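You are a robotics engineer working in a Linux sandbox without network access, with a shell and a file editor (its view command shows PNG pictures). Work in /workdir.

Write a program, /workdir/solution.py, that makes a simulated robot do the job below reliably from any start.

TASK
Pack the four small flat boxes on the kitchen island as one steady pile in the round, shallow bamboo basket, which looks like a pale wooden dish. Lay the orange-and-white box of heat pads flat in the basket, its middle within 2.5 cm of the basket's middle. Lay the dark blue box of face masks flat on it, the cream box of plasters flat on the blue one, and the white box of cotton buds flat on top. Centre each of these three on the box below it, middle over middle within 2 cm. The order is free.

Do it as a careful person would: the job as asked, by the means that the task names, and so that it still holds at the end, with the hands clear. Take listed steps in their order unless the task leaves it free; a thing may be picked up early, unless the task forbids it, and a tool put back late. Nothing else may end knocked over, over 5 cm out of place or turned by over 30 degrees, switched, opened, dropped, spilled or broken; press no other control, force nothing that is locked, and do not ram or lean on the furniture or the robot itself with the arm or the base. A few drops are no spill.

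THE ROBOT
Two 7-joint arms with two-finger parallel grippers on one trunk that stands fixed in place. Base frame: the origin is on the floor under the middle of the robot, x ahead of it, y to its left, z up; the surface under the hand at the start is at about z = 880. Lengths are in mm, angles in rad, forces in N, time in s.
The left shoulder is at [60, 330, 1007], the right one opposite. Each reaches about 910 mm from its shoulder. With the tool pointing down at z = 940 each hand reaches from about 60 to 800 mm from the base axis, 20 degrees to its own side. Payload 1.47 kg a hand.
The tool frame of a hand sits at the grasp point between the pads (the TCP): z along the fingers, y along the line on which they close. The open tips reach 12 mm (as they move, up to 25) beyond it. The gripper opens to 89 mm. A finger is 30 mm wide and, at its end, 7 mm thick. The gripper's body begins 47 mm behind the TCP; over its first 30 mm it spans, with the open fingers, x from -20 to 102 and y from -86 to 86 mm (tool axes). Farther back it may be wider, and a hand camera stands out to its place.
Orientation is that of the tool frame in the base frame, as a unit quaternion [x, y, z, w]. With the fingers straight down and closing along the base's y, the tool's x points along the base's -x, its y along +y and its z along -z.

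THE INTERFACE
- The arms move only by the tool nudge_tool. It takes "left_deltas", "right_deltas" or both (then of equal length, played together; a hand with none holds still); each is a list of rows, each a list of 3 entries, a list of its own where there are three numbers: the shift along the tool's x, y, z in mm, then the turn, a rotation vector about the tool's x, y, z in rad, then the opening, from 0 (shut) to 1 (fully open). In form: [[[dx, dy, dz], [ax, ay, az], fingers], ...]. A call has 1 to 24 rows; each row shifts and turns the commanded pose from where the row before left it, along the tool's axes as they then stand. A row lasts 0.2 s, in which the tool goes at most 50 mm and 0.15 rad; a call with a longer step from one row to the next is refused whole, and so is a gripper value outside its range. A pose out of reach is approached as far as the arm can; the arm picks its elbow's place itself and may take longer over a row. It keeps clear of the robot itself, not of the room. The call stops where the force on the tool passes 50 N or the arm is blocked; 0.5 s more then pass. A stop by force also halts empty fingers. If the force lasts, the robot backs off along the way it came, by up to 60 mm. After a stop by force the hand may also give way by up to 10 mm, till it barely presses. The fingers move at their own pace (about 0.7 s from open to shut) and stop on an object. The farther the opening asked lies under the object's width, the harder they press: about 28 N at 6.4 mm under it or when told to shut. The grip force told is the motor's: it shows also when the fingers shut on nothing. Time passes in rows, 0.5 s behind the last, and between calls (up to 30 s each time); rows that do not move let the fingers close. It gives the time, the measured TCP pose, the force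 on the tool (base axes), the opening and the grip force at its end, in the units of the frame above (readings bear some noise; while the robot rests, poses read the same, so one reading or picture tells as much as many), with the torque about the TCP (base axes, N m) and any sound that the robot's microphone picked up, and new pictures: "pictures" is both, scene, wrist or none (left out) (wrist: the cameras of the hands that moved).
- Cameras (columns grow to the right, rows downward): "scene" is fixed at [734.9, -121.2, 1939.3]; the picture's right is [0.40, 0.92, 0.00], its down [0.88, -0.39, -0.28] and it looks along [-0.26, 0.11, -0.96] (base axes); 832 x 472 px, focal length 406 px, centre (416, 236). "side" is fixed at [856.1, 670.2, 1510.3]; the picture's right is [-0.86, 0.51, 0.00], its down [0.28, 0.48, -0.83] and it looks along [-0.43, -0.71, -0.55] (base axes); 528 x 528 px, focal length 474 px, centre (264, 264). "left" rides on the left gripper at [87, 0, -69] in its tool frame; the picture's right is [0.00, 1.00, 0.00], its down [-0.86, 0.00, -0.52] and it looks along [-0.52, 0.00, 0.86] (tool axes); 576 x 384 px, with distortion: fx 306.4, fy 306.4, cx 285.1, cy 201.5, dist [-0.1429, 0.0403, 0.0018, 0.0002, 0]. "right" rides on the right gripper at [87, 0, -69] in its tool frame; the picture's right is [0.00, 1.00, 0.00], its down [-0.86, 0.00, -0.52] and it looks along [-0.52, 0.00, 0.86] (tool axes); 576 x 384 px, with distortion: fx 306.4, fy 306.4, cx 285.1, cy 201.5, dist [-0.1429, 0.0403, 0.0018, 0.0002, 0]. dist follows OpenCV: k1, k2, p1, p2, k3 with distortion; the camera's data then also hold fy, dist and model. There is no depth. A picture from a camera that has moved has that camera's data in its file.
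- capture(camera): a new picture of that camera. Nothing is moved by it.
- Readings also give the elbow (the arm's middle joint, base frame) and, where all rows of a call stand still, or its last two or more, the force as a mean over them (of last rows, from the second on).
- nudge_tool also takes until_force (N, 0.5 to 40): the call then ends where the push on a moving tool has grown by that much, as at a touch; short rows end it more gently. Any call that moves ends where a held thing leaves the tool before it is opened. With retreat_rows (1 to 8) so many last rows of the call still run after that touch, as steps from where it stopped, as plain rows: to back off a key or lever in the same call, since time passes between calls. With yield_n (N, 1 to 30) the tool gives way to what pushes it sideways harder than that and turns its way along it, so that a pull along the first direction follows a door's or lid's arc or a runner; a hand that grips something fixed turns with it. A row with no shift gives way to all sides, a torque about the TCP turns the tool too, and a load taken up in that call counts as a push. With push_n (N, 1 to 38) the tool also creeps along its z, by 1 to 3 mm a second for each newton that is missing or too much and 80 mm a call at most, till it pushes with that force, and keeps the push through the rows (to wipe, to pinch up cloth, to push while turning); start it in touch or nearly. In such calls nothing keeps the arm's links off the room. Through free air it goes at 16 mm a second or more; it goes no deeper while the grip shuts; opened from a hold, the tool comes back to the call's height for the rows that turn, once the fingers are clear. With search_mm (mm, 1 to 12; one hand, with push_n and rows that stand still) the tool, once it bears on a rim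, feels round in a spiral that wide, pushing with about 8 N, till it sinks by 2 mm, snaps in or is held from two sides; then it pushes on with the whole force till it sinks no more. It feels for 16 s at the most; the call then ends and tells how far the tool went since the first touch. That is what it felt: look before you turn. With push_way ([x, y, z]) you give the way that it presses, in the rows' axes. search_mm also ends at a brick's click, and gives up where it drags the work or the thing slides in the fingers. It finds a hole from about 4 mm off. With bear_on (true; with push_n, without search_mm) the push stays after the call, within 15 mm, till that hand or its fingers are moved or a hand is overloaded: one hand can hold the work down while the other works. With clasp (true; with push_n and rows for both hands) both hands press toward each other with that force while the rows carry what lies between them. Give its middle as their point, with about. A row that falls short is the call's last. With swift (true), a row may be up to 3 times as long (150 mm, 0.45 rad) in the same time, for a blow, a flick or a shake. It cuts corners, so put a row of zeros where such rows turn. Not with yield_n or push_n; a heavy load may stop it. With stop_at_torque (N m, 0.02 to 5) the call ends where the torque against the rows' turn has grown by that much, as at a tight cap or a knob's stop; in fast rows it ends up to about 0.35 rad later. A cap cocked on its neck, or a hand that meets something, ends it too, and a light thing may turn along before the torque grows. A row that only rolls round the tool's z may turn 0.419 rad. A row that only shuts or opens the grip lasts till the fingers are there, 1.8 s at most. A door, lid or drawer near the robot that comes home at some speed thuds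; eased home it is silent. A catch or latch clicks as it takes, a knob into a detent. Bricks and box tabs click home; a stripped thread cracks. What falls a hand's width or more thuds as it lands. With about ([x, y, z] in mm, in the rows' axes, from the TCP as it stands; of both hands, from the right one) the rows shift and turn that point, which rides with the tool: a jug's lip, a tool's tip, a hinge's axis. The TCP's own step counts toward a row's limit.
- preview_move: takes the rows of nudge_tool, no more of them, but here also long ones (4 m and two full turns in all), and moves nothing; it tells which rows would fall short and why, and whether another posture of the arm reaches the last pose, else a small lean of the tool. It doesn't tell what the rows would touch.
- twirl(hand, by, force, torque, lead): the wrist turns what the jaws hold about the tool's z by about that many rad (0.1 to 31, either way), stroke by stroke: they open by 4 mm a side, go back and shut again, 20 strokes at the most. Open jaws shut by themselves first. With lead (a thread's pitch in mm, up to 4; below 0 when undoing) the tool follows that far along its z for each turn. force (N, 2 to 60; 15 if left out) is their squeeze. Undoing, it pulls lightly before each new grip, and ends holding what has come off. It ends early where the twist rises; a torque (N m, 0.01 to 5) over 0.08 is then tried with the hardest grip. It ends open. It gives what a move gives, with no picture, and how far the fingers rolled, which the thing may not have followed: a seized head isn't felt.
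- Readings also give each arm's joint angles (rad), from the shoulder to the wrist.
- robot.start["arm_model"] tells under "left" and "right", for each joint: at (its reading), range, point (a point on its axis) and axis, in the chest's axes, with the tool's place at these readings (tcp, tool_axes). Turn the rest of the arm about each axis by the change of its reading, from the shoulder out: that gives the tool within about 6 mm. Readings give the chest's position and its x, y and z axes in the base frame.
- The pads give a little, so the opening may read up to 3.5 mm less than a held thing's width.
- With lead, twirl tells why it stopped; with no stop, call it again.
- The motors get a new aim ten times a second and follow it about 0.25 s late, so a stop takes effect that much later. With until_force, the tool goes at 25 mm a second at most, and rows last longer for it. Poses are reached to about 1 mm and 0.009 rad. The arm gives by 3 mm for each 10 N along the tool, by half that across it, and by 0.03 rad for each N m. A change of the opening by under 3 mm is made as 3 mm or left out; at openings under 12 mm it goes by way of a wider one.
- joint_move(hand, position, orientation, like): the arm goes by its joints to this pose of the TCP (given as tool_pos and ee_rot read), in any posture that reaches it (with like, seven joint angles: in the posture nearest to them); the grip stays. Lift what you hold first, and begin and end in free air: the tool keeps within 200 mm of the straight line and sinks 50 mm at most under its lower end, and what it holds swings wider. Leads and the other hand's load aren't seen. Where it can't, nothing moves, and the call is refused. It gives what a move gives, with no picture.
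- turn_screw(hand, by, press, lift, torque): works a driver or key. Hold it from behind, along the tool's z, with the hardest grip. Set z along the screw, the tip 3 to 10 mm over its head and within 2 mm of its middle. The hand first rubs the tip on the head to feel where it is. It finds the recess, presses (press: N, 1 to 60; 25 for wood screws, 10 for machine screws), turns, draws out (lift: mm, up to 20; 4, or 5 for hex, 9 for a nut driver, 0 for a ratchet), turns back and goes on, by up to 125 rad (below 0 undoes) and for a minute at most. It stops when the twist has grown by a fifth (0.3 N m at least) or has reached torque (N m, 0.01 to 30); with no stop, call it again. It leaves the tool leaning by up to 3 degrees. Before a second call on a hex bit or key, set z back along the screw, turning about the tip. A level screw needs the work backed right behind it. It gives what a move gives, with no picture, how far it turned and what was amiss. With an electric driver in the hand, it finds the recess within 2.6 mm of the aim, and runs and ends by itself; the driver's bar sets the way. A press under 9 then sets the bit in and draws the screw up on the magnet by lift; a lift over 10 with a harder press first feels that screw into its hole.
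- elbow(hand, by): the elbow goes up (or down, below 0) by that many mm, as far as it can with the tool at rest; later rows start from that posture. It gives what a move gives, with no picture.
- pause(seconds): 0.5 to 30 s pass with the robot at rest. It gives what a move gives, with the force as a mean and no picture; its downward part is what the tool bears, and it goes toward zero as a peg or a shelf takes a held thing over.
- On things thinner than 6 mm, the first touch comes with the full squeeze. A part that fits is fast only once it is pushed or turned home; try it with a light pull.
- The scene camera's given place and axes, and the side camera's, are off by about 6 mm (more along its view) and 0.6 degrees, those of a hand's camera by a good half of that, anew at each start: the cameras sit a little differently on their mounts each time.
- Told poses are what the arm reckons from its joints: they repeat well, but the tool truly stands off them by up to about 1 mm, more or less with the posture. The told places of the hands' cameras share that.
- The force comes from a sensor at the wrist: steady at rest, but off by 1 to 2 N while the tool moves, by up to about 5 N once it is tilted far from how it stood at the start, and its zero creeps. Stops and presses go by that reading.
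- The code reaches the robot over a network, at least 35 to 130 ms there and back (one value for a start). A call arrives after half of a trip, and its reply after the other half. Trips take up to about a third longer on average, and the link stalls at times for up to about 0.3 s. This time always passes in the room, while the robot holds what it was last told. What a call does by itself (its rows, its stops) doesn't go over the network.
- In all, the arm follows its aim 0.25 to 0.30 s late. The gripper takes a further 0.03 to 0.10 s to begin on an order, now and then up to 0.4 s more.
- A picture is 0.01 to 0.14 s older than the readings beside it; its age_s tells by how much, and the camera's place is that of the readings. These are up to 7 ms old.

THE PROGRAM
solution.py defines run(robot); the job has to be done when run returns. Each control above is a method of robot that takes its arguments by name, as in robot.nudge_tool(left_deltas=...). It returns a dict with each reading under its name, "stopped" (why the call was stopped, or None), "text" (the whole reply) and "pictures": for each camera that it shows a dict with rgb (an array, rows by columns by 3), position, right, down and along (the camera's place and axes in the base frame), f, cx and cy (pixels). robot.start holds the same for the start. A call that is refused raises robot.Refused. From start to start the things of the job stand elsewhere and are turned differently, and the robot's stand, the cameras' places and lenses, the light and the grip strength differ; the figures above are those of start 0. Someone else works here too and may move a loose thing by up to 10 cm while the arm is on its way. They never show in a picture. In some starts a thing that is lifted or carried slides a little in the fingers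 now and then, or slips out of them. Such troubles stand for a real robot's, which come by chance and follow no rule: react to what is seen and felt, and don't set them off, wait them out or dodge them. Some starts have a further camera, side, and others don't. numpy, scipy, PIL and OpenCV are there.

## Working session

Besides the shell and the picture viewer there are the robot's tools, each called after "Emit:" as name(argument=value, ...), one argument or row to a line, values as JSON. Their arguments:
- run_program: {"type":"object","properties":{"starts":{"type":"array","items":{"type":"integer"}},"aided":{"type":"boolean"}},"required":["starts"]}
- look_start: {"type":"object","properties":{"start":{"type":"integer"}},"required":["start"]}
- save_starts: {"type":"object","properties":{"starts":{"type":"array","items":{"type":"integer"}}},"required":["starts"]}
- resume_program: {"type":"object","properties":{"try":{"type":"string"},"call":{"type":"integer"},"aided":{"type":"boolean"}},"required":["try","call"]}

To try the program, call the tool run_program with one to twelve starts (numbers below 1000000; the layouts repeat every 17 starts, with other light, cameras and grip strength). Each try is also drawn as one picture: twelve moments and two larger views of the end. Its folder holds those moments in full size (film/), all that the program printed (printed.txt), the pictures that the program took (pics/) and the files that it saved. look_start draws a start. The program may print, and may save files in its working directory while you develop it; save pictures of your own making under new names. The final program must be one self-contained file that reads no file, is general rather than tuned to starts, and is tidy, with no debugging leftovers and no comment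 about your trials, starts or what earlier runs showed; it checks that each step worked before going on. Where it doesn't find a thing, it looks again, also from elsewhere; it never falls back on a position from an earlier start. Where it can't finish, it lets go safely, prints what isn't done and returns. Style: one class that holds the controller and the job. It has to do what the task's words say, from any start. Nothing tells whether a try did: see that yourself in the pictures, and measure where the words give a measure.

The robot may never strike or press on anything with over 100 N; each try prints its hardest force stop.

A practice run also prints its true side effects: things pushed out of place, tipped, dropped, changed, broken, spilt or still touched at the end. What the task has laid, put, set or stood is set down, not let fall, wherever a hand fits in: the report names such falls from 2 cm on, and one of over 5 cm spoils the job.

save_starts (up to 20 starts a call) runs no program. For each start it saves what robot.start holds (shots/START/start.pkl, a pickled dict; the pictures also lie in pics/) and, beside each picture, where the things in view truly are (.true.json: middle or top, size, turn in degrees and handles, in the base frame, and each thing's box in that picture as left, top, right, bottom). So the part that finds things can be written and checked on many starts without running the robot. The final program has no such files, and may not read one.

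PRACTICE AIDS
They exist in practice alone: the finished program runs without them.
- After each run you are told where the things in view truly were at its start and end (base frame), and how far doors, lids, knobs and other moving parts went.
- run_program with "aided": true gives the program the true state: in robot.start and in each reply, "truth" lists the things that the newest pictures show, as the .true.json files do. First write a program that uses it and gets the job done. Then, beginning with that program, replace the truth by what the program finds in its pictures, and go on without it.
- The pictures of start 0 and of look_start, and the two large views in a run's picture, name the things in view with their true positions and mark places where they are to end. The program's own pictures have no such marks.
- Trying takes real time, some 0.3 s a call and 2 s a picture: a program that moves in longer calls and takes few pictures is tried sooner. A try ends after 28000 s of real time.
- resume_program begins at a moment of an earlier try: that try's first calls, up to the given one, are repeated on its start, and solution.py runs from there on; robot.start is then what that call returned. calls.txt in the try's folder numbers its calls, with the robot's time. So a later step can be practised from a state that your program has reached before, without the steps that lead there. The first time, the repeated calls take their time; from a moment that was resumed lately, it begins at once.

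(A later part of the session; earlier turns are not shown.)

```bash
            self.travel((np.array(PARK[self.hand]), self.turn("z", 30) @ DOWN))
            self.hand = None

    def use(self, hand):
        if hand != self.hand:
            self.park()
            self.hand = hand

    def nearest_hand(self, point):
        return min(HANDS, key=lambda hand: self.apart(point, self.shoulder[hand]))

    def look_at(self, point, heading, distance=150.0):
        """A picture of a point from above, with the camera side of the hand at about a heading."""
        bearing = np.degrees(self.bearing(self.hand, point))
        self.opening[self.hand] = FULL_OPENING
        for way, tilt in itertools.product((heading, bearing), range(12, 64, 4)):
            rotation = self.turn("z", way) @ self.turn("y", -tilt) @ DOWN
            pose = (point - distance * rotation[:, 2], rotation)
            if self.reaches(self.hand, *pose):
                self.travel(pose)
                return self.look()
        raise RuntimeError("a place to be looked at is out of reach")

    # Keeping track of the things

    def note_basket(self, middle):
        """Take a new place for the basket; what is piled in it has gone along with it."""
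        if self.basket is not None and self.apart(middle, self.basket) > 8:
            for name in self.pile:
                self.boxes[name]["centre"] = self.boxes[name]["centre"] + middle - self.basket
        self.basket = middle

    def note_box(self, box):
        name = box["name"]
        if name in self.pile and not self.in_basket(box):
            del self.pile[self.pile.index(name):]
        if name not in self.pile:
            self.boxes[name] = box

    def note_all(self, view, names, basket):
        """Search a whole picture; a rough place replaces a known one only if it is far from it."""
        middle = self.find_basket(view, WORK_MIDDLE, WORK_HALF) if basket else None
        if middle is not None and (self.basket is None or self.apart(middle, self.basket) > 25):
            self.note_basket(middle)
        for name in names:
            box = self.find_box(view, name, WORK_MIDDLE, WORK_HALF)
            known = self.boxes.get(name)
            if box and (not known or self.apart(box["centre"], known["centre"]) > 25):
                self.note_box(box)

    def missing(self):
        held = self.held and self.held["name"]
        return [name for name in ORDER if name not in self.boxes and name != held]

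    def survey(self):
        """Find everything from overhead, and from other sides whatever is still missing."""
        held = self.held and self.held["name"]
        self.note_all(self.capture("scene"), [name for name in ORDER if name != held], True)
        if "side" in self.robot.start["pictures"] and (self.missing() or self.basket is None):
            self.note_all(self.capture("side"), self.missing(), self.basket is None)

    def sweep(self, name):
        """Pass a hand camera over the work area till the basket and this box are found."""
        places = [np.array([x, y, TABLE + HEIGHT]) for x, y in
                  ((540, 0), (350, 120), (480, 280), (700, -200), (540, -260), (780, -30), (760, -400))]
        for place in places:
            if self.basket is not None and name in self.boxes:
                return
            self.use(self.nearest_hand(place))
            view = self.look_at(place, np.degrees(self.bearing(self.hand, place)), 250)
            self.note_all(view, self.missing(), self.basket is None)
            box = name not in self.boxes and self.find_fallen_box(view, name, place)
            if box:
                self.note_box(box)
        if self.basket is None or name not in self.boxes:
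            raise RuntimeError("the basket isn't found" if self.basket is None else f"the {name} aren't found")

    def locate(self, name):
        """Measure a box, and what lies round it, with the hand that is to take it."""
        rough = self.boxes[name]
        hand, frame, _ = self.choose_hand(rough)
        self.use(hand)
        top = np.r_[rough["centre"][:2], rough["centre"][2] + HALF[2]]
        for swing, distance in ((0, 150), (0, 240), (45, 200), (-45, 200)):
            view = self.look_at(top, self.heading(frame) + swing, distance)
            box = self.find_again(view, rough, 130) or self.find_fallen_box(view, name, top)
            if box:
                self.boxes[name] = box
                self.note_neighbours(view, box)
                return box
        del self.boxes[name]
        raise RuntimeError(f"the {name} aren't where they were")

    def note_neighbours(self, view, box):
        if self.apart(box["centre"], self.basket) < 230:
            middle = self.find_basket(view, self.basket, (30, 30), least_seen=0.35)
            if middle is not None:
                self.note_basket(middle)
        for other in list(self.boxes.values()):
            loose = other["name"] not in self.pile + [box["name"]]
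            if loose and self.apart(other["centre"], box["centre"]) < 180:
                self.boxes[other["name"]] = self.find_again(view, other, 30) or other

    def support(self, level):
        """The point on which the box of this level of the pile belongs."""
        below = self.boxes[self.pile[level - 1]]["centre"] if level else self.basket
        return np.r_[below[:2], BASKET_FLOOR + level * HEIGHT]

    def well_laid(self, box, level):
        offset = box["centre"] - UP * HALF[2] - self.support(level)
        return self.lean(box["frame"]) < 4 and abs(offset[2]) < 7 and np.hypot(*offset[:2]) < CENTRED

    def inspect(self):
        """Look into the basket; a top box that doesn't lie well no longer counts as piled."""
        self.use(self.hand or self.nearest_hand(self.basket))
        heading = self.heading(self.pose()[1])
        top = None
        for swing, distance in ((0, 150), (-35, 200), (35, 200)):
            point = self.support(len(self.pile))
            view = self.look_at(np.r_[point[:2], max(point[2], BASKET_TOP)], heading + swing, distance)
            middle = self.find_basket(view, self.basket, (120, 120), least_seen=0.45)
            if middle is not None:
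                self.note_basket(middle)
            if self.pile:
                top = self.find_again(view, self.boxes[self.pile[-1]], 100) or top
            if middle is not None and (top or not self.pile):
                break
        if self.pile:
            name = self.pile[-1]
            self.boxes[name] = top or self.boxes[name]
            if not (top and self.well_laid(top, len(self.pile) - 1)):
                self.pile.pop()
                print(f"The {name} don't lie well and will be laid again.")

    # Taking a box

    def lay_frame(self, hand, grasp, point, heading):
        """A level frame, near a heading, in which a hand can hold a box over a point."""
        bearing = np.degrees(self.bearing(hand, point))
        now = bearing + (self.heading(self.pose()[1]) - bearing if hand == self.hand else 0)
        ways = sorted((heading, heading + 180), key=lambda way: -np.cos(np.radians(way - now)))
        for way in ways + [bearing, bearing + 180]:
            frame = self.turn("z", way)
            rotation = frame @ grasp
            if self.reaches(hand, np.r_[point[:2], self.skyline() + CARRY_GAP + 25], rotation):
                return frame
        return None

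    def choose_hand(self, box):
        """The hand, the box's frame as that hand meets it, and the least tilt that is in reach."""
        choices = []
        for hand, flip in itertools.product(HANDS, (0, 180)):
            frame = box["frame"] @ self.turn("z", flip)
            for tilt in range(0, 52, 3):
                grasp = self.turn("y", -tilt) @ DOWN
                if (self.reaches(hand, box["centre"] + 55 * frame[:, 2], frame @ grasp)
                        and self.lay_frame(hand, grasp, self.basket, self.heading(frame)) is not None):
                    cost = (tilt + self.lean(frame @ grasp) + 30 * (frame[0, 0] < 0)
                            + 0.05 * self.apart(box["centre"], self.shoulder[hand]))
                    choices.append((cost, hand, frame, grasp))
                    break
        if not choices:
            raise RuntimeError(f"the {box['name']} are out of reach")
        return min(choices, key=lambda choice: choice[0])[1:]

    def plan_grasp(self, box, frame, grasp):
        """The room for the fingers, the TCP's place and the opening of the best grasp."""
        rotation = frame @ grasp
        body = np.array(BODY)
        shut = np.vstack(self.finger_points(HELD_WIDTH))
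        depth = -(shut @ grasp.T)[:, 2].min() + 3 - HALF[2]
        plans = []
        for along, rise in itertools.product((0, -8, 8, -16, 16, -24, 24), (0, 3, 6, 10, 14)):
            position = box["centre"] + frame @ (along, 0, depth + rise)
            tips = position + shut @ rotation.T
            fits = min(tips[:, 2].min() - TABLE, self.gaps(tips, box["name"]).min())
            for opening in (FULL_OPENING, 84, 80, 77):
                points = np.vstack([*self.finger_points(opening), body, body * (1, -1, 1)])
                room = min(self.gaps(position + points @ rotation.T, box["name"]).min(),
                           opening / 2 - HALF[1], 7 if fits > 1.5 else fits - 1.5)
                merit = room - 0.08 * abs(along) - 0.3 * rise - 0.01 * opening
                plans.append((merit, room, position, opening))
        return max(plans, key=lambda plan: (plan[1] >= LEAST_ROOM, plan[0]))[1:]

    def slide_clear(self, box, frame, grasp):
        """Draw a box by its top, as short a way as gives the fingers room beside it."""
        outline = np.linspace(self.corners(box)[:, None], self.corners(box)[None], 9).reshape(-1, 3)
        now = min(self.gaps(outline, box["name"]).min(), 5)
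        slides = []
        for distance, way in itertools.product((14, 22, 40), range(0, 360, 45)):
            shift = frame @ self.turn("z", way) @ (distance, 0, 0)
            if all(self.gaps(outline + shift * part, box["name"]).min() >= now - 1 for part in (0.5, 1)):
                room, position, _ = self.plan_grasp(dict(box, centre=box["centre"] + shift), frame, grasp)
                slides.append((room - 0.15 * distance - 0.3 * position[2], room, shift))
        _, room, shift = max(slides, key=lambda slide: slide[0], default=(0, 0, None))
        if room < LEAST_ROOM:
            return False
        rotation = frame @ grasp
        tips = np.vstack(self.finger_points(35)) @ rotation.T
        lowest = tips[tips[:, 2] < tips[:, 2].min() + 1].mean(0)
        contact = box["centre"] + UP * HALF[2] - lowest
        self.opening[self.hand] = 35
        self.move((contact + UP * 30, rotation))
        seen = self.find_again(self.look(), box, 20)
        if seen and self.apart(seen["centre"], box["centre"]) < 10:
            if self.feel((contact - UP * 6, rotation), 3, 11) < 12:
                count = int(np.linalg.norm(shift) / 4) + 1
                rows = [np.zeros((2, 3))] * 2 + [(rotation.T @ shift / count, np.zeros(3))] * count
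                self.play(rows, push_n=3.5, push_way=(rotation.T @ -UP).tolist())
                self.boxes[box["name"]] = dict(box, centre=box["centre"] + shift)
        self.play(self.rows([(self.pose()[0] + UP * 30, rotation)], 15))
        return True

    def reach_round(self, box, frame, grasp):
        """Bring the open fingers round a box, checking on the way that it is still there."""
        name, rotation, normal = box["name"], frame @ grasp, frame[:, 2]
        _, position, opening = self.plan_grasp(box, frame, grasp)
        self.opening[self.hand] = opening
        above = max(40.0, 55.0 - (box["centre"][2] - HALF[2] - TABLE))
        self.move((position + normal * above - 25 * rotation[:, 2], rotation),
                  (position + normal * above, rotation))
        seen = self.find_again(self.look(), box, 25)
        if not seen or np.linalg.norm(seen["centre"] - box["centre"]) > 8:
            return False
        position = position + seen["centre"] - box["centre"]
        if abs((position - self.pose()[0]) @ frame[:, 1]) > 1.5:
            self.move((position + normal * above, rotation))
        left = self.feel((position, rotation), 6, 3)
        there = self.fit(self.look(), seen, FLAT_MOVE)
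        unmoved = there["score"] > 0.5 and self.apart(there["centre"], seen["centre"]) < 6
        if unmoved and left < 5:
            self.boxes[name] = seen
            return True
        if unmoved:
            self.snags += [self.pose()[0] + rotation @ finger[:6].mean(0)
                           for finger in self.finger_points(opening + 7)]
        self.move((self.pose()[0] + normal * above, rotation))
        return False

    def pick(self, name):
        self.snags, slides = [], 0
        for _ in range(6):
            box = self.locate(name)
            hand, frame, grasp = self.choose_hand(box)
            if hand != self.hand:
                continue
            room = self.plan_grasp(box, frame, grasp)[0]
            if room < LEAST_ROOM and self.on_table(box) and slides < 2:
                slides += 1
                if self.slide_clear(box, frame, grasp):
                    continue
            if self.reach_round(box, frame, grasp):
                break
        else:
            raise RuntimeError(f"the fingers can't get round the {name}")
        self.snags = []
        self.set_opening(GRIP_OPENING)
        if not self.gripping():
            self.set_opening(self.opening[self.hand])
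        if not self.gripping():
            raise RuntimeError(f"the grip on the {name} failed")
        box = self.boxes.pop(name)
        if self.on_table(box):
            self.spots.insert(0, dict(box, frame=frame))
        position, rotation = self.pose()
        self.held = dict(name=name, centre=rotation.T @ (box["centre"] - position) * (1, 0, 1),
                         frame=grasp.T @ self.turn("z", 0 if box["frame"][:, 0] @ frame[:, 0] > 0 else 180))

    # Laying a box

    def held_box(self):
        position, rotation = self.pose()
        return dict(name=self.held["name"], centre=position + rotation @ self.held["centre"],
                    frame=rotation @ self.held["frame"])

    def look_past_box(self):
        """Measure how the box now sits in the hand; give the picture with the box masked."""
        view = self.look()
        position, rotation = self.pose()
        x, y, z = rotation.T
        moves = np.array([np.r_[x, 0, 0, 0], np.r_[y, 0, 0, 0], np.r_[z, 0, 0, 0], np.r_[0, 0, 0, y]])
        box, best = self.held_box(), dict(score=0.0)
        for swing, sink in itertools.product((0, 10, -10, 22, -22), (0, 6, 12, 18)):
            guess = dict(box, centre=box["centre"] - UP * sink,
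                         frame=Rotation.from_rotvec(np.radians(swing) * y).as_matrix() @ box["frame"])
            best = max(best, self.fit(view, guess, moves), key=lambda fit: fit["score"])
            if best["score"] > 0.8:
                break
        if best["score"] > GOOD_MATCH:
            self.held.update(centre=rotation.T @ (best["centre"] - position), frame=rotation.T @ best["frame"])
        self.hide(view, self.corners(self.held_box()))
        return view

    def holding(self, bottom, frame):
        """The tool's pose that has the held box in a frame, with the middle of its underside at bottom."""
        rotation = frame @ self.held["frame"].T
        return bottom + UP * HALF[2] - rotation @ self.held["centre"], rotation

    def carry(self, bottom, frame):
        """Carry the held box to a place, as low as is clear of everything on the way."""
        box = self.held_box()
        start = np.r_[box["centre"][:2], self.corners(box)[:, 2].min()]
        high = self.skyline() + CARRY_GAP
        near = [other for other in self.boxes.values() if self.apart(other["centre"], start) < 190]
        first = max([BASKET_TOP] + [self.corners(other)[:, 2].max() for other in near]) + 10
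        position, rotation = self.pose()
        path = [(position + UP * (first - start[2]), rotation)] if start[2] < first else []
        way = np.linspace(start, bottom, 11)
        early = next((point for point in way[1:5] if self.apart(point, self.basket) < 210), way[5])
        if self.apart(start, bottom) > 30:
            path += [self.holding(np.r_[point[:2], high], frame) for point in (early, bottom)]
        self.move(*path, self.holding(bottom, frame))

    def set_down(self, bottom, frame, slack=4.0):
        """Lower the held box till it rests at about this place, and only then let it go."""
        beyond = 9.0
        left = self.feel(self.holding(bottom - UP * beyond, frame), 3, beyond + 4)
        if left > beyond + slack:
            self.look_past_box()
        box = self.held_box()
        rests = self.readings["stopped"] and abs(box["centre"][2] - HALF[2] - bottom[2]) < slack + 2
        if not rests:
            self.move((self.pose()[0] + UP * 20, self.pose()[1]))
            return False
        self.let_go()
        return True

    def let_go(self):
        box, self.held = self.held_box(), None
        self.boxes[box["name"]] = box
        self.set_opening(min(FULL_OPENING, HELD_WIDTH + 16))
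        position, rotation = self.pose()
        self.move((position + UP * 32, rotation))

    def see_support(self, view):
        """Measure what the held box is to lie on; tell whether that is seen and in order."""
        if not self.pile:
            middle = self.find_basket(view, self.basket, (110, 110), least_seen=0.3)
            if middle is not None:
                self.note_basket(middle)
            return middle is not None
        known = self.boxes[self.pile[-1]]
        top = self.find_again(view, known, 25)
        if not top or self.lean(top["frame"]) > 4 or np.linalg.norm(top["centre"] - known["centre"]) > 10:
            return False
        self.boxes[top["name"]] = top
        return True

    def held_frame(self, point, heading):
        """The held box's frame for laying it at a point."""
        flip = self.turn("z", 0 if self.held["frame"][0, 0] > 0 else 180)
        frame = self.lay_frame(self.hand, (self.held["frame"] @ flip).T, point, heading)
        if frame is None:
            raise RuntimeError(f"the place for the {self.held['name']} is out of reach")
        return frame @ flip

    def lay_on_pile(self):
        name, level = self.held["name"], len(self.pile)
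        below = self.boxes[self.pile[-1]] if self.pile else self.held_box()
        frame = self.held_frame(self.support(level), self.heading(below["frame"]))
        rotation = self.holding(self.support(level), frame)[1]
        short = self.turn("z", self.heading(rotation))[:, 0] * (66 + self.lean(rotation) if level else 20)
        self.carry(np.r_[(self.support(level) - short)[:2], self.skyline() + CARRY_GAP], frame)
        if not self.see_support(self.look_past_box()):
            raise RuntimeError(f"what the {name} are to lie on isn't as it was")
        for _ in range(3):
            aim = self.support(level)
            over = self.holding(np.r_[aim[:2], self.skyline() + CARRY_GAP], frame)
            self.move(over, self.holding(aim + UP * (14 if level else 35), frame))
            middle = self.find_basket(self.look_past_box(), self.basket, (110, 110), least_seen=0.3)
            if middle is not None and self.apart(middle, self.basket) > 10:
                break
            self.move(self.holding(aim + UP * 12, frame))
            if self.set_down(aim, frame):
                self.pile.append(name)
                return
        raise RuntimeError(f"the {name} find no rest in the basket")

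    def put_aside(self):
        """Set the held box down on a free place where a box has lain before."""
        name = self.held["name"]
        for spot in sorted(self.spots, key=lambda spot: self.apart(spot["centre"], self.pose()[0])):
            bottom = np.r_[spot["centre"][:2], TABLE]
            outline = self.grid(bottom + UP * 5, spot["frame"], (50, 55), 5, 0)
            if self.gaps(outline, name).min() < 0 or self.apart(bottom, self.basket) < 172:
                continue
            try:
                frame = self.held_frame(bottom, self.heading(spot["frame"]))
            except RuntimeError:
                continue
            self.carry(np.r_[bottom[:2], BASKET_TOP + 10], frame)
            self.look_past_box()
            if self.set_down(bottom, frame, slack=10):
                return
        raise RuntimeError(f"there is no free place for the {name}")

    # The job

    def next_box(self):
        """The box that the pile needs next, unless one has to be got out of the way first."""
        wanted = ORDER[len(self.pile)]
        astray = [box for name, box in self.boxes.items() if name not in self.pile
                  and (self.in_basket(box) or not self.on_table(box))]
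        return max(astray, key=lambda box: box["centre"][2])["name"] if astray else wanted

    def step(self):
        """Lay one more box, or clear one away; tell whether the pile is finished."""
        if len(self.pile) == len(ORDER):
            self.park()
            basket = self.basket
            self.survey()
            if self.basket is basket:
                return len(self.pile) == len(ORDER)
        else:
            self.sweep(ORDER[len(self.pile)] if self.basket is None else self.next_box())
            name = self.next_box()
            self.pick(name)
            if name == ORDER[len(self.pile)] == self.next_box():
                self.lay_on_pile()
            else:
                self.put_aside()
        self.inspect()
        return False

    def recover(self):
        """Get the hand empty and clear, and find out how things stand."""
        if self.held:
            self.survey()
            self.put_aside()
        elif self.hand:
            self.set_opening(max(self.opening[self.hand], 80))
        self.park()
        self.survey()
        if self.basket is not None and not any(
                self.in_basket(box) for name, box in self.boxes.items() if name not in self.pile):
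            self.inspect()

    def let_go_safely(self):
        if self.held:
            position, rotation = self.pose()
            self.feel((np.r_[position[:2], TABLE + 10], rotation), 4, 0)
            self.let_go()
        self.park()

    def run(self):
        failures = (RuntimeError, self.robot.Refused)
        upset = True
        for hand in HANDS:
            self.use(hand)
        for _ in range(ATTEMPTS):
            try:
                if upset:
                    self.recover()
                upset = False
                if self.step():
                    print("Done: the four boxes are piled in the basket.")
                    return
            except failures as failure:
                print(f"Trying again: {failure}.")
                upset = True
        try:
            self.let_go_safely()
        except failures as failure:
            print(f"The hand isn't clear: {failure}.")
        print("Not done:", ", ".join(ORDER[len(self.pile):]) or "the last check of the pile")


def run(robot):
    Packer(robot).run()
E
cat > debug_tail.py <<'E'


def run(robot):
    import pickle, time, traceback
    log = []
    class Spy:
        Refused = robot.Refused
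        start = robot.start
        def __getattr__(s, k):
            def call(**kw):
                r = getattr(robot, k)(**kw)
                if 'pictures' in r and r['pictures']: log.append((k, {a: b for a, b in r.items() if a != 'text'}, dict(P.readings, pictures=None, text=None), P.held and dict(P.held), len(P.pile)))
                n[0] += 1
                return r
            return call
    n = [0]; out = open('trace.txt', 'w')
    def fmt(x):
        if isinstance(x, dict) and 'centre' in x: return f"<{x['name']} {np.round(x['centre'],1).tolist()} h{Packer.heading(x['frame']):.0f} l{Packer.lean(x['frame']):.1f} s{x.get('score',0):.2f}>"
        if isinstance(x, dict): return 'view'
        if isinstance(x, np.ndarray): return str(np.round(x, 1).tolist()) if x.ndim == 1 else f"R(h{Packer.heading(x):.0f} l{Packer.lean(x):.0f})"
        if isinstance(x, (tuple, list)): return '(' + ', '.join(fmt(y) for y in x) + ')'
        if isinstance(x, float): return f'{x:.1f}'
        return str(x)
    def trace(name, extra=None):
        f = getattr(Packer, name)
        def g(self, *a, **k):
            try: r = f(self, *a, **k)
            except Exception as e:
                print(n[0], self.readings['time_s'], name, fmt(a), 'RAISED', repr(e), file=out, flush=True); raise
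            print(n[0], self.readings['time_s'], name, fmt(a), '->', fmt(r), extra(self) if extra else '', file=out, flush=True)
            return r
        setattr(Packer, name, g)
    for m in ('find_basket', 'find_box', 'find_fallen_box', 'choose_hand', 'slide_clear', 'reach_round', 'pick', 'set_down', 'lay_on_pile', 'put_aside', 'inspect', 'recover', 'sweep'): trace(m)
    trace('feel', lambda s: f"{s.readings[s.hand+'_force']} {str(s.readings['stopped'])[:18]}")
    trace('look_past_box', lambda s: fmt(s.held))
    f0 = Packer.reach_round
    def rr(self, *a):
        print('   plan', fmt(self.plan_grasp(*a)), file=out); return f0(self, *a)
    Packer.reach_round = rr
    P = Packer(Spy())
    try: P.run()
    finally: pickle.dump((robot.start, log), open('shots.pkl', 'wb'))
E
cat > build.py <<'E'
import sys,textwrap
s=open('main.py').read().replace('@@PRINTS@@','\n'.join(textwrap.wrap(open('tpl.b64').read(),96)))
open('packer.py','w').write(s)
if 'debug' in sys.argv: s+=open('debug_tail.py').read()
open('solution.py','w').write(s)
E
python3 build.py debug; python3 - <<'E'
import time
from data import *; from packer import *
class R: pass
for s in (0,1,5,35,36):
    d,th=load(s); r=R(); r.start=d; r.capture=lambda camera:d
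    P=Packer(r); t=time.time()
    P.basket=None
    try: P.survey()
    except Exception as e: import traceback; traceback.print_exc()
    print(s,round(time.time()-t,1),P.basket,{n:(round(P.apart(b['centre'],np.array(th[n+' box']['centre']))),round(b['score'],2)) for n,b in P.boxes.items()})
E
```

```text
0 3.1 [585.    2.5 924. ] {'heat pads': (9, 0.93), 'face masks': (8, 0.92), 'plasters': (9, 0.91), 'cotton buds': (9, 0.9)}
1 3.0 [495. -40. 924.] {'heat pads': (13, 0.62), 'face masks': (12, 0.97), 'plasters': (12, 0.91), 'cotton buds': (12, 0.93)}
5 3.7 [550.  35. 924.] {'face masks': (6, 0.84), 'plasters': (8, 0.92), 'cotton buds': (8, 0.92), 'heat pads': (4, 0.93)}
35 3.1 [482.5 -37.5 924. ] {'heat pads': (7, 0.93), 'face masks': (7, 0.89), 'plasters': (6, 0.91), 'cotton buds': (5, 0.93)}
36 3.9 [560.  15. 924.] {'face masks': (16, 0.92), 'plasters': (17, 0.9), 'cotton buds': (16, 0.82), 'heat pads': (13, 0.9)}
```

```bash
cd /workdir && wc -l main.py && cat main.py | sed -n 1,420p
```

```text
949 main.py
"""Pile the four flat boxes in the bamboo basket.

The overhead camera gives rough places; the hand cameras give exact ones by fitting the print on
each box and the ring of the basket's rim. Each box is looked at until the fingers are round it,
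measured again in the hand, set down by touch and then checked. Lengths are in mm.

A pose is a pair (position, rotation matrix). A box is a dict with its name, centre and frame;
the frame's columns run along the box, across it and out of its top.
"""
import base64
import itertools

import cv2
import numpy as np
from scipy.spatial.transform import Rotation

ORDER = ("heat pads", "face masks", "plasters", "cotton buds")
HALF = np.array([50.0, 35.0, 14.0])
HEIGHT = 28.0
TABLE = 880.0
BASKET_FLOOR, BASKET_TOP = TABLE + 5, TABLE + 49
RIM_Z, RIM_RADIUS, FLOOR_RADIUS = TABLE + 44, 114.5, 60.0
WORK_MIDDLE, WORK_HALF = np.array([560.0, 0.0, TABLE + HEIGHT]), (440, 520)

# The four printed tops side by side, as a grey PNG at 2 mm a pixel.
PRINTS = """
@@PRINTS@@
"""
PRINT_SCALE = 0.989
PRINT_CHANNEL = dict(zip(ORDER, (2, 0, 2, 2)))
SEARCH_STEP, SEARCH_RADIUS = 2.5, 25
GOOD_MATCH = 0.62

HANDS = ("left", "right")
PARK = {"left": (300.0, 450.0, 1150.0), "right": (300.0, -480.0, 1150.0)}
FULL_OPENING, GRIP_OPENING, HELD_WIDTH = 88.7, 62.0, 69.0
WRIST_BEHIND, WRIST_ASIDE, ARM_REACH, WRIST_TURN = 247.0, 76.0, 630.0, 2.2
# How far the tips reach beyond the TCP, by opening.
TIP_REACH = ((0, 40, 69, 80, 89), (24.5, 24.0, 18.7, 15.4, 12.0))
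# A finger's height over its tip, its thickness and its half width there.
FINGER = ((0, 7, 16), (11, 7, 16), (13, 13, 16), (25, 13, 16), (37, 13, 16), (44, 17, 13),
          (50, 21, 13), (65, 31, 9), (80, 42, 8))
BODY = ((20, 50, -47), (-20, 50, -47), (-55, 20, -85), (102, 15, -75), (87, 15, -62))
# Edges of a finger's outline as its camera sees them, with y counted from the pad.
FINGER_EDGES = (((-14.6, 0, -16), (-14.6, 0, 7)), ((-11, 0, 11.6), (10, 0, 11.6)),
                ((15.2, 2.5, 11), (15.2, 5, 11)), ((15.5, 7, 9), (15.5, 7, 3)),
                ((15.5, 8.1, -6), (15.5, 8.1, -18)))
MOUNT_OFFSETS = np.stack(np.meshgrid(*[np.arange(-9, 9.1, 0.5)] * 3), -1).reshape(-1, 3)

UP = np.array([0.0, 0.0, 1.0])
DOWN = np.diag([1.0, -1.0, -1.0])
ANY_MOVE = np.eye(6)
LEVEL_MOVE, FLAT_MOVE = ANY_MOVE[[0, 1, 2, 5]], ANY_MOVE[[0, 1, 5]]
LEAST_ROOM = 2.5
CARRY_GAP = 18.0
CENTRED = 12.0
ATTEMPTS = 16


class Packer:
    """Sees, moves and does the job. A step that fails raises RuntimeError and is tried anew."""

    def __init__(self, robot):
        self.robot = robot
        self.readings = robot.start
        chest = np.array(robot.start["chest position"])
        self.shoulder = {h: chest + robot.start["arm_model"][h]["point"][0] for h in HANDS}
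        self.opening = dict.fromkeys(HANDS, FULL_OPENING)
        self.mount_votes = {h: -1e-4 * np.linalg.norm(MOUNT_OFFSETS, axis=1) for h in HANDS}
        sheet = np.frombuffer(base64.b64decode(PRINTS), np.uint8)
        sheet = cv2.imdecode(sheet, cv2.IMREAD_GRAYSCALE).astype(np.float32) / 255
        self.prints = dict(zip(ORDER, np.hsplit(sheet, 4)))
        self.patterns = {}
        self.hand = None
        self.held = None
        self.basket = None
        self.boxes = {}
        self.pile = []
        self.spots = []
        self.snags = []

    # Geometry

    @staticmethod
    def turn(axis, degrees):
        return Rotation.from_euler(axis, degrees, degrees=True).as_matrix()

    @staticmethod
    def heading(frame):
        return np.degrees(np.arctan2(frame[1, 0], frame[0, 0]))

    @staticmethod
    def lean(frame):
        return np.degrees(np.arccos(min(1.0, abs(frame[2, 2]))))

    @staticmethod
    def apart(a, b):
        return np.linalg.norm(a[:2] - b[:2])

    @staticmethod
    def corners(box):
        signs = np.array(list(itertools.product((-1, 1), repeat=3)))
        return box["centre"] + (signs * HALF) @ box["frame"].T

    @staticmethod
    def finger_points(opening):
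        """Points on the two fingers in the tool frame, one array for each finger."""
        tip = np.interp(opening, *TIP_REACH)
        points = np.array([(x * half, opening / 2 + y * thick, tip - height)
                           for height, thick, half in FINGER for x in (-1, 0, 1) for y in (0, 1)])
        return points, points * (1, -1, 1)

    def gaps(self, points, but):
        """How far each point is clear of the basket, of snags and of all boxes but one."""
        radius = np.linalg.norm(points[..., :2] - self.basket[:2], axis=-1)
        inside = np.interp(radius, (FLOOR_RADIUS, RIM_RADIUS), (BASKET_FLOOR, BASKET_TOP))
        gaps = np.maximum(radius - RIM_RADIUS - 1, points[..., 2] - inside)
        for snag in self.snags:
            offset = points - snag
            gaps = np.minimum(gaps, np.maximum(np.linalg.norm(offset[..., :2], axis=-1) - 8,
                                               offset[..., 2]))
        for box in self.boxes.values():
            if box["name"] != but:
                local = (points - box["centre"]) @ box["frame"]
                local[..., :2] = np.abs(local[..., :2])
                gaps = np.minimum(gaps, (local - HALF).max(-1))
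        return gaps

    def in_basket(self, box):
        return self.apart(box["centre"], self.basket) < RIM_RADIUS + 15

    def on_table(self, box):
        return self.lean(box["frame"]) < 4 and abs(box["centre"][2] - HALF[2] - TABLE) < 4

    # Pictures

    def capture(self, camera):
        view = dict(self.robot.capture(camera=camera)["pictures"][camera])
        view["axes"] = np.array([view[key] for key in ("right", "down", "along")], float)
        view["position"] = np.array(view["position"], float)
        view["free"] = np.ones(view["rgb"].shape[:2], np.float32)
        view["close"] = camera in HANDS
        return view

    def look(self):
        """The working hand's picture, with its mount corrected and its fingers masked."""
        view = self.capture(self.hand)
        position, rotation = self.pose()
        if self.width() > FULL_OPENING - 2:
            self.mount_votes[self.hand] += self.vote_on_mount(view)
        view["position"] += rotation @ MOUNT_OFFSETS[self.mount_votes[self.hand].argmax()]
        for finger in self.finger_points(self.width()):
            self.hide(view, position + finger[finger[:, 2] > -40] @ rotation.T)
        return view

    def vote_on_mount(self, view):
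        """How well the open fingers' outline fits the picture for each offset of the camera."""
        position, rotation = self.pose()
        lines = np.array([np.linspace(a, b, 8) for a, b in FINGER_EDGES]) + (0, self.width() / 2, 0)
        lines = position + np.concatenate([lines, lines[:, ::-1] * (1, -1, 1)]) @ rotation.T
        pixels = self.project(view, lines)
        along = np.repeat(pixels[:, -1] - pixels[:, 0], 8, axis=0)
        outward = along[:, ::-1] * (1, -1) / np.linalg.norm(along, axis=1, keepdims=True)
        lines, pixels = lines.reshape(-1, 3), pixels.reshape(-1, 2)
        gain = np.array([((self.project(view, lines - axis) - pixels) * outward).sum(1)
                         for axis in rotation.T])
        across = pixels[:, None] + np.arange(-164, 165)[:, None] / 4 * outward[:, None]
        red = cv2.GaussianBlur(view["rgb"][..., 0].astype(np.float32), (0, 0), 0.8)
        profile = cv2.remap(red, across.astype(np.float32), None, cv2.INTER_LINEAR)
        step = np.maximum(profile[:, 8:] - profile[:, :-8], 0) * (profile[:, :-8] < 130)
        step /= step.max(1, keepdims=True) + 15
        index = np.clip(np.round(4 * MOUNT_OFFSETS @ gain).astype(int) + 160, 0, 320)
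        return step[np.arange(len(step)), index].mean(1)

    @staticmethod
    def project(view, points):
        local = (points - view["position"]) @ view["axes"].T
        depth = np.maximum(local[..., 2], 1.0)
        x, y = local[..., 0] / depth, local[..., 1] / depth
        if view.get("dist") is not None:
            k1, k2, p1, p2, k3 = view["dist"]
            r = np.minimum(x * x + y * y, 4.0)
            gain = 1 + r * (k1 + r * (k2 + r * k3))
            x, y = (x * gain + 2 * p1 * x * y + p2 * (r + 2 * x * x),
                    y * gain + 2 * p2 * x * y + p1 * (r + 2 * y * y))
        pixels = np.stack([view["cx"] + view["f"] * x, view["cy"] + view.get("fy", view["f"]) * y], -1)
        return np.clip(pixels, -2000, 2000).astype(np.float32)

    def hide(self, view, points):
        """Mask the part of the picture that a convex thing with these corners covers."""
        points = np.linspace(points[:, None], points[None], 5).reshape(-1, 3)
        outline = cv2.convexHull(self.project(view, points)).astype(np.int32)
        cv2.fillConvexPoly(view["free"], outline, 0.0)
        cv2.polylines(view["free"], [outline], True, 0.0, 6)

    @staticmethod
    def smooth(view, point, step):
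        """The picture, blurred so that it may be sampled every step mm near a point."""
        sigma = 0.4 * step * view["f"] / np.linalg.norm(point - view["position"])
        image = view["rgb"].astype(np.float32)
        return cv2.GaussianBlur(image, (0, 0), sigma) if sigma > 0.5 else image

    def sample(self, view, image, points):
        """The image's values at a grid of points, and where the camera has a free view of them."""
        pixels = self.project(view, points)
        return (cv2.remap(image, pixels, None, cv2.INTER_LINEAR, borderMode=cv2.BORDER_REPLICATE),
                cv2.remap(view["free"], pixels, None, cv2.INTER_LINEAR))

    @staticmethod
    def grid(middle, plane, half, step, margin):
        a, b = (np.arange(-n, n + 1) * step for n in np.ceil(np.array(half) / step) + margin)
        return middle + a[:, None, None] * plane[:, 0] + b[None, :, None] * plane[:, 1]

    # Finding the basket

    def find_basket(self, view, middle, half, least_seen=0.7):
        """The middle of the best ring of the rim's size that is pale wood inside, or None."""
        step = 1.5 if view["close"] else SEARCH_STEP
        middle, n = np.r_[middle[:2], RIM_Z], int(RIM_RADIUS / step) + 3
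        points = self.grid(middle, np.eye(3), half, step, n)
        image, free = self.sample(view, self.smooth(view, middle, step), points)
        free = cv2.erode(free, np.ones((5, 5)))
        down, across = np.gradient(cv2.GaussianBlur(image, (0, 0), 0.8), axis=(0, 1))
        field = np.dstack([(down ** 2 - across ** 2).sum(2), (2 * down * across).sum(2)])
        field *= (free / ((down ** 2 + across ** 2).sum(2) + 7))[..., None]
        x, y = np.mgrid[-n:n + 1, -n:n + 1].astype(np.float32)
        radius, angle = np.hypot(x, y), 2 * np.arctan2(y, x)
        ring = np.exp(-(radius - RIM_RADIUS / step) ** 2)
        ring /= ring.sum()
        scores = cv2.matchTemplate(field, np.dstack([ring * np.cos(angle), ring * np.sin(angle)]),
                                   cv2.TM_CCORR)
        scores /= np.maximum(cv2.matchTemplate(free, ring, cv2.TM_CCORR), least_seen)
        while scores.max() > 0.55:
            i, j = np.unravel_index(scores.argmax(), scores.shape)
            window = np.s_[i:i + 2 * n + 1, j:j + 2 * n + 1]
            wall = (np.abs(radius * step - 0.85 * RIM_RADIUS) < 10) & (free[window] > 0.9)
            red, green, blue = np.median(image[window][wall], axis=0) if wall.any() else (0, 0, 0)
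            if red > 90 and green > 0.74 * red and 0.35 * red < blue < 0.85 * red:
                return points[i + n, j + n]
            cv2.circle(scores, (int(j), int(i)), int(25 / step), -1.0, -1)
        return None

    # Finding the boxes

    @staticmethod
    def edges(image, floor):
        """The directions of an image's edges; those much fainter than floor count little."""
        slope = np.dstack(np.gradient(cv2.GaussianBlur(image, (0, 0), 0.7)))
        return (slope / np.sqrt((slope ** 2).sum(2, keepdims=True) + floor ** 2)).astype(np.float32)

    def pattern(self, name, degrees):
        if (name, degrees) not in self.patterns:
            warp = cv2.getRotationMatrix2D((17, 24.5), degrees, 2 / SEARCH_STEP)
            warp[:, 2] += (SEARCH_RADIUS - 17, SEARCH_RADIUS - 24.5)
            wood = 0.8 if PRINT_CHANNEL[name] == 0 else 0.3
            image = cv2.warpAffine(cv2.GaussianBlur(self.prints[name], (0, 0), 0.5), warp,
                                   (2 * SEARCH_RADIUS + 1,) * 2, borderValue=wood)
            field = self.edges(image, 0.05)
            self.patterns[name, degrees] = field / (field ** 2).sum()
        return self.patterns[name, degrees]

    def guesses(self, view, name, middle, half, plane, count):
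        """The likeliest places of a box's top in a plane."""
        points = self.grid(middle, plane, half, SEARCH_STEP, SEARCH_RADIUS)
        image = self.smooth(view, middle, SEARCH_STEP)[..., PRINT_CHANNEL[name]]
        image, free = self.sample(view, image, points)
        field = self.edges(image, 6.0) * cv2.erode(free, np.ones((3, 3)))[..., None]
        turns = range(0, 360, 8)
        scores = np.array([cv2.matchTemplate(field, self.pattern(name, t), cv2.TM_CCORR) for t in turns])
        best = scores.max(0)
        for _ in range(count):
            i, j = np.unravel_index(best.argmax(), best.shape)
            frame = plane @ self.turn("z", turns[scores[:, i, j].argmax()])
            centre = points[i + SEARCH_RADIUS, j + SEARCH_RADIUS] - frame[:, 2] * HALF[2]
            yield dict(name=name, centre=centre, frame=frame, score=best[i, j])
            cv2.circle(best, (int(j), int(i)), 6, -1.0, -1)

    @staticmethod
    def contrast(image, weight, blur, floor):
        """A patch's detail as a unit vector, freed of shade and glare."""
        def mean(values, sigma):
            return (cv2.GaussianBlur(values * weight, (0, 0), sigma)
                    / (cv2.GaussianBlur(weight, (0, 0), sigma) + 1e-4))

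        detail = mean(image, blur) - mean(image, 3.0)
        detail = (weight * detail / np.sqrt(mean(detail ** 2, 4.0) + floor ** 2)).ravel()
        return detail / (np.linalg.norm(detail) + 1e-6)

    def fit(self, view, box, moves):
        """Move a box till its print lies best on the picture; moves are rows of (shift, turn)."""
        name = box["name"]
        image = self.smooth(view, box["centre"], 1.0)[..., PRINT_CHANNEL[name]].copy()
        x, y = (np.mgrid[:100, :70] - (HALF[:2, None, None] - 0.5)) * PRINT_SCALE
        face = np.dstack([x, y, np.full_like(x, HALF[2])])
        pixel = np.linalg.norm(box["centre"] - view["position"]) / view["f"]

        def placed(amounts):
            shift, turn = np.split(amounts @ moves, 2)
            return box["centre"] + shift, Rotation.from_rotvec(turn / HALF[0]).as_matrix() @ box["frame"]

        def patch(amounts):
            centre, frame = placed(amounts)
            return [cv2.resize(values, (35, 50), interpolation=cv2.INTER_AREA)
                    for values in self.sample(view, image, centre + face @ frame.T)]

        def seen(amounts):
            return self.contrast(patch(amounts)[0], weight, blur, 2.0)

        found = np.zeros(len(moves))
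        for blur in (1.6, 0.7):
            weight = np.pad(patch(found)[1][1:-1, 1:-1] > 0.99, 1).astype(np.float32)
            model = self.contrast(self.prints[name], weight, np.hypot(blur, 0.25 * pixel), 0.03)
            for _ in range(8):
                slopes = np.array([seen(found + d) - seen(found - d) for d in 0.3 * np.eye(len(moves))]) / 0.6
                step = 1.3 * np.linalg.solve(slopes @ slopes.T + 1e-4 * np.eye(len(moves)),
                                             slopes @ (model - seen(found)))
                found += step / max(1.0, np.abs(step).max() / 3)
                if np.abs(step).max() < 0.1:
                    break
        centre, frame = placed(found)
        return dict(name=name, centre=centre, frame=frame,
                    score=float(seen(found) @ model) * min(1.0, weight.mean() / 0.35))

    def confirm(self, view, guess):
        """The exact pose of the box near a guess, or None if it isn't there or is another box."""
        level = self.lean(guess["frame"]) < 1
        moves = FLAT_MOVE if not view["close"] else LEVEL_MOVE if level else ANY_MOVE
        box = self.fit(view, guess, moves)
        if view["close"] and box["score"] > 0.35:
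            box = self.settle(view, self.fit(view, box, ANY_MOVE))
        if box["score"] < GOOD_MATCH:
            return None
        rivals = [self.fit(view, dict(box, name=name), FLAT_MOVE) for name in ORDER
                  if name != box["name"] and PRINT_CHANNEL[name] == PRINT_CHANNEL[box["name"]]]
        return None if any(rival["score"] > box["score"] for rival in rivals) else box

    def settle(self, view, box):
        """Make a box level, and put it at a resting height, where the picture agrees with that."""
        if self.lean(box["frame"]) > 12:
            return box
        level = self.fit(view, dict(box, frame=self.turn("z", self.heading(box["frame"]))), LEVEL_MOVE)
        if self.lean(box["frame"]) > 4 and level["score"] < box["score"] - 0.03:
            return box
        floor = (BASKET_FLOOR if self.basket is not None and self.in_basket(level) else TABLE) + HALF[2]
        error = (level["centre"][2] - floor + HALF[2]) % HEIGHT - HALF[2]
        if abs(error) > 6:
            return level
        ray = level["centre"] - view["position"]
        return self.fit(view, dict(level, centre=level["centre"] - ray * error / ray[2]), FLAT_MOVE)

    def find_box(self, view, name, middle, half):
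        """A box whose top lies about level with middle and within half of it, or None."""
        for guess in self.guesses(view, name, middle, half, np.eye(3), 4):
            box = self.confirm(view, guess) if guess["score"] > 0.22 else None
            if box:
                return box
        return None

    def find_fallen_box(self, view, name, middle):
        """Like find_box, for a box at any height and lean."""
        planes = [np.eye(3)] + [self.turn("z", way) @ self.turn("y", lean)
                                for lean in (20, 42) for way in range(0, 360, 45)]
        guesses = [guess for plane in planes for height in (30, 65, 100) for guess in
                   self.guesses(view, name, np.r_[middle[:2], TABLE + height], (130, 130), plane, 1)]
        for guess in sorted(guesses, key=lambda guess: -guess["score"])[:10]:
            box = self.confirm(view, guess)
            if box:
                return box
        return None

    def find_again(self, view, box, half):
        return self.find_box(view, box["name"], box["centre"] + UP * HALF[2], (half, half))

    # Moving

    def pose(self):
        return (np.array(self.readings[self.hand + "_tool_pos"]),
                Rotation.from_quat(self.readings[self.hand + "_ee_rot"]).as_matrix())

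    def width(self):
        return self.readings[self.hand + "_width"]

    def bearing(self, hand, position):
        x, y, _ = position - self.shoulder[hand]
        return np.arctan2(y, x)

    def angles(self, hand, position, rotation):
        """Heading, pitch and roll, with the heading counted so as to avoid the wrist's stop."""
        heading, pitch, roll = Rotation.from_matrix(rotation @ DOWN).as_euler("ZYX")
        bearing = self.bearing(hand, position)
        return np.array([bearing + (heading - bearing + np.pi) % (2 * np.pi) - np.pi, pitch, roll])

    def reaches(self, hand, position, rotation):
        axis = rotation[:, 2]
        wrist = position - WRIST_BEHIND * axis - self.shoulder[hand]
        stretch = np.hypot(wrist @ axis, np.linalg.norm(np.cross(wrist, axis)) - WRIST_ASIDE)
        twist = self.angles(hand, position, rotation)[0] - self.bearing(hand, position)
        return stretch < ARM_REACH and abs(twist) < WRIST_TURN

    def play(self, rows, **options):
        """Play rows of (shift, turn) at the present opening; tell why they stopped, if they did."""
        fingers = self.opening[self.hand] / FULL_OPENING
        rows = [[np.array(shift).tolist(), np.array(turn).tolist(), fingers] for shift, turn in rows]
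        for first in range(0, len(rows), 24):
            deltas = {self.hand + "_deltas": rows[first:first + 24]}
            self.readings = self.robot.nudge_tool(pictures="none", **deltas, **options)
            if self.held and not self.gripping():
                name = self.held["name"]
                self.boxes[name], self.held = self.held_box(), None
                raise RuntimeError(f"the {name} slipped out of the fingers")
            if self.readings["stopped"]:
                break
        return self.readings["stopped"]

    def rows(self, poses, step):
        """Rows that lead straight from pose to pose in steps of at most step mm."""
        rows, (position, rotation) = [], self.pose()
        for goal in poses:
            start = np.r_[position, self.angles(self.hand, position, rotation)]
            end = np.r_[goal[0], self.angles(self.hand, *goal)]
```

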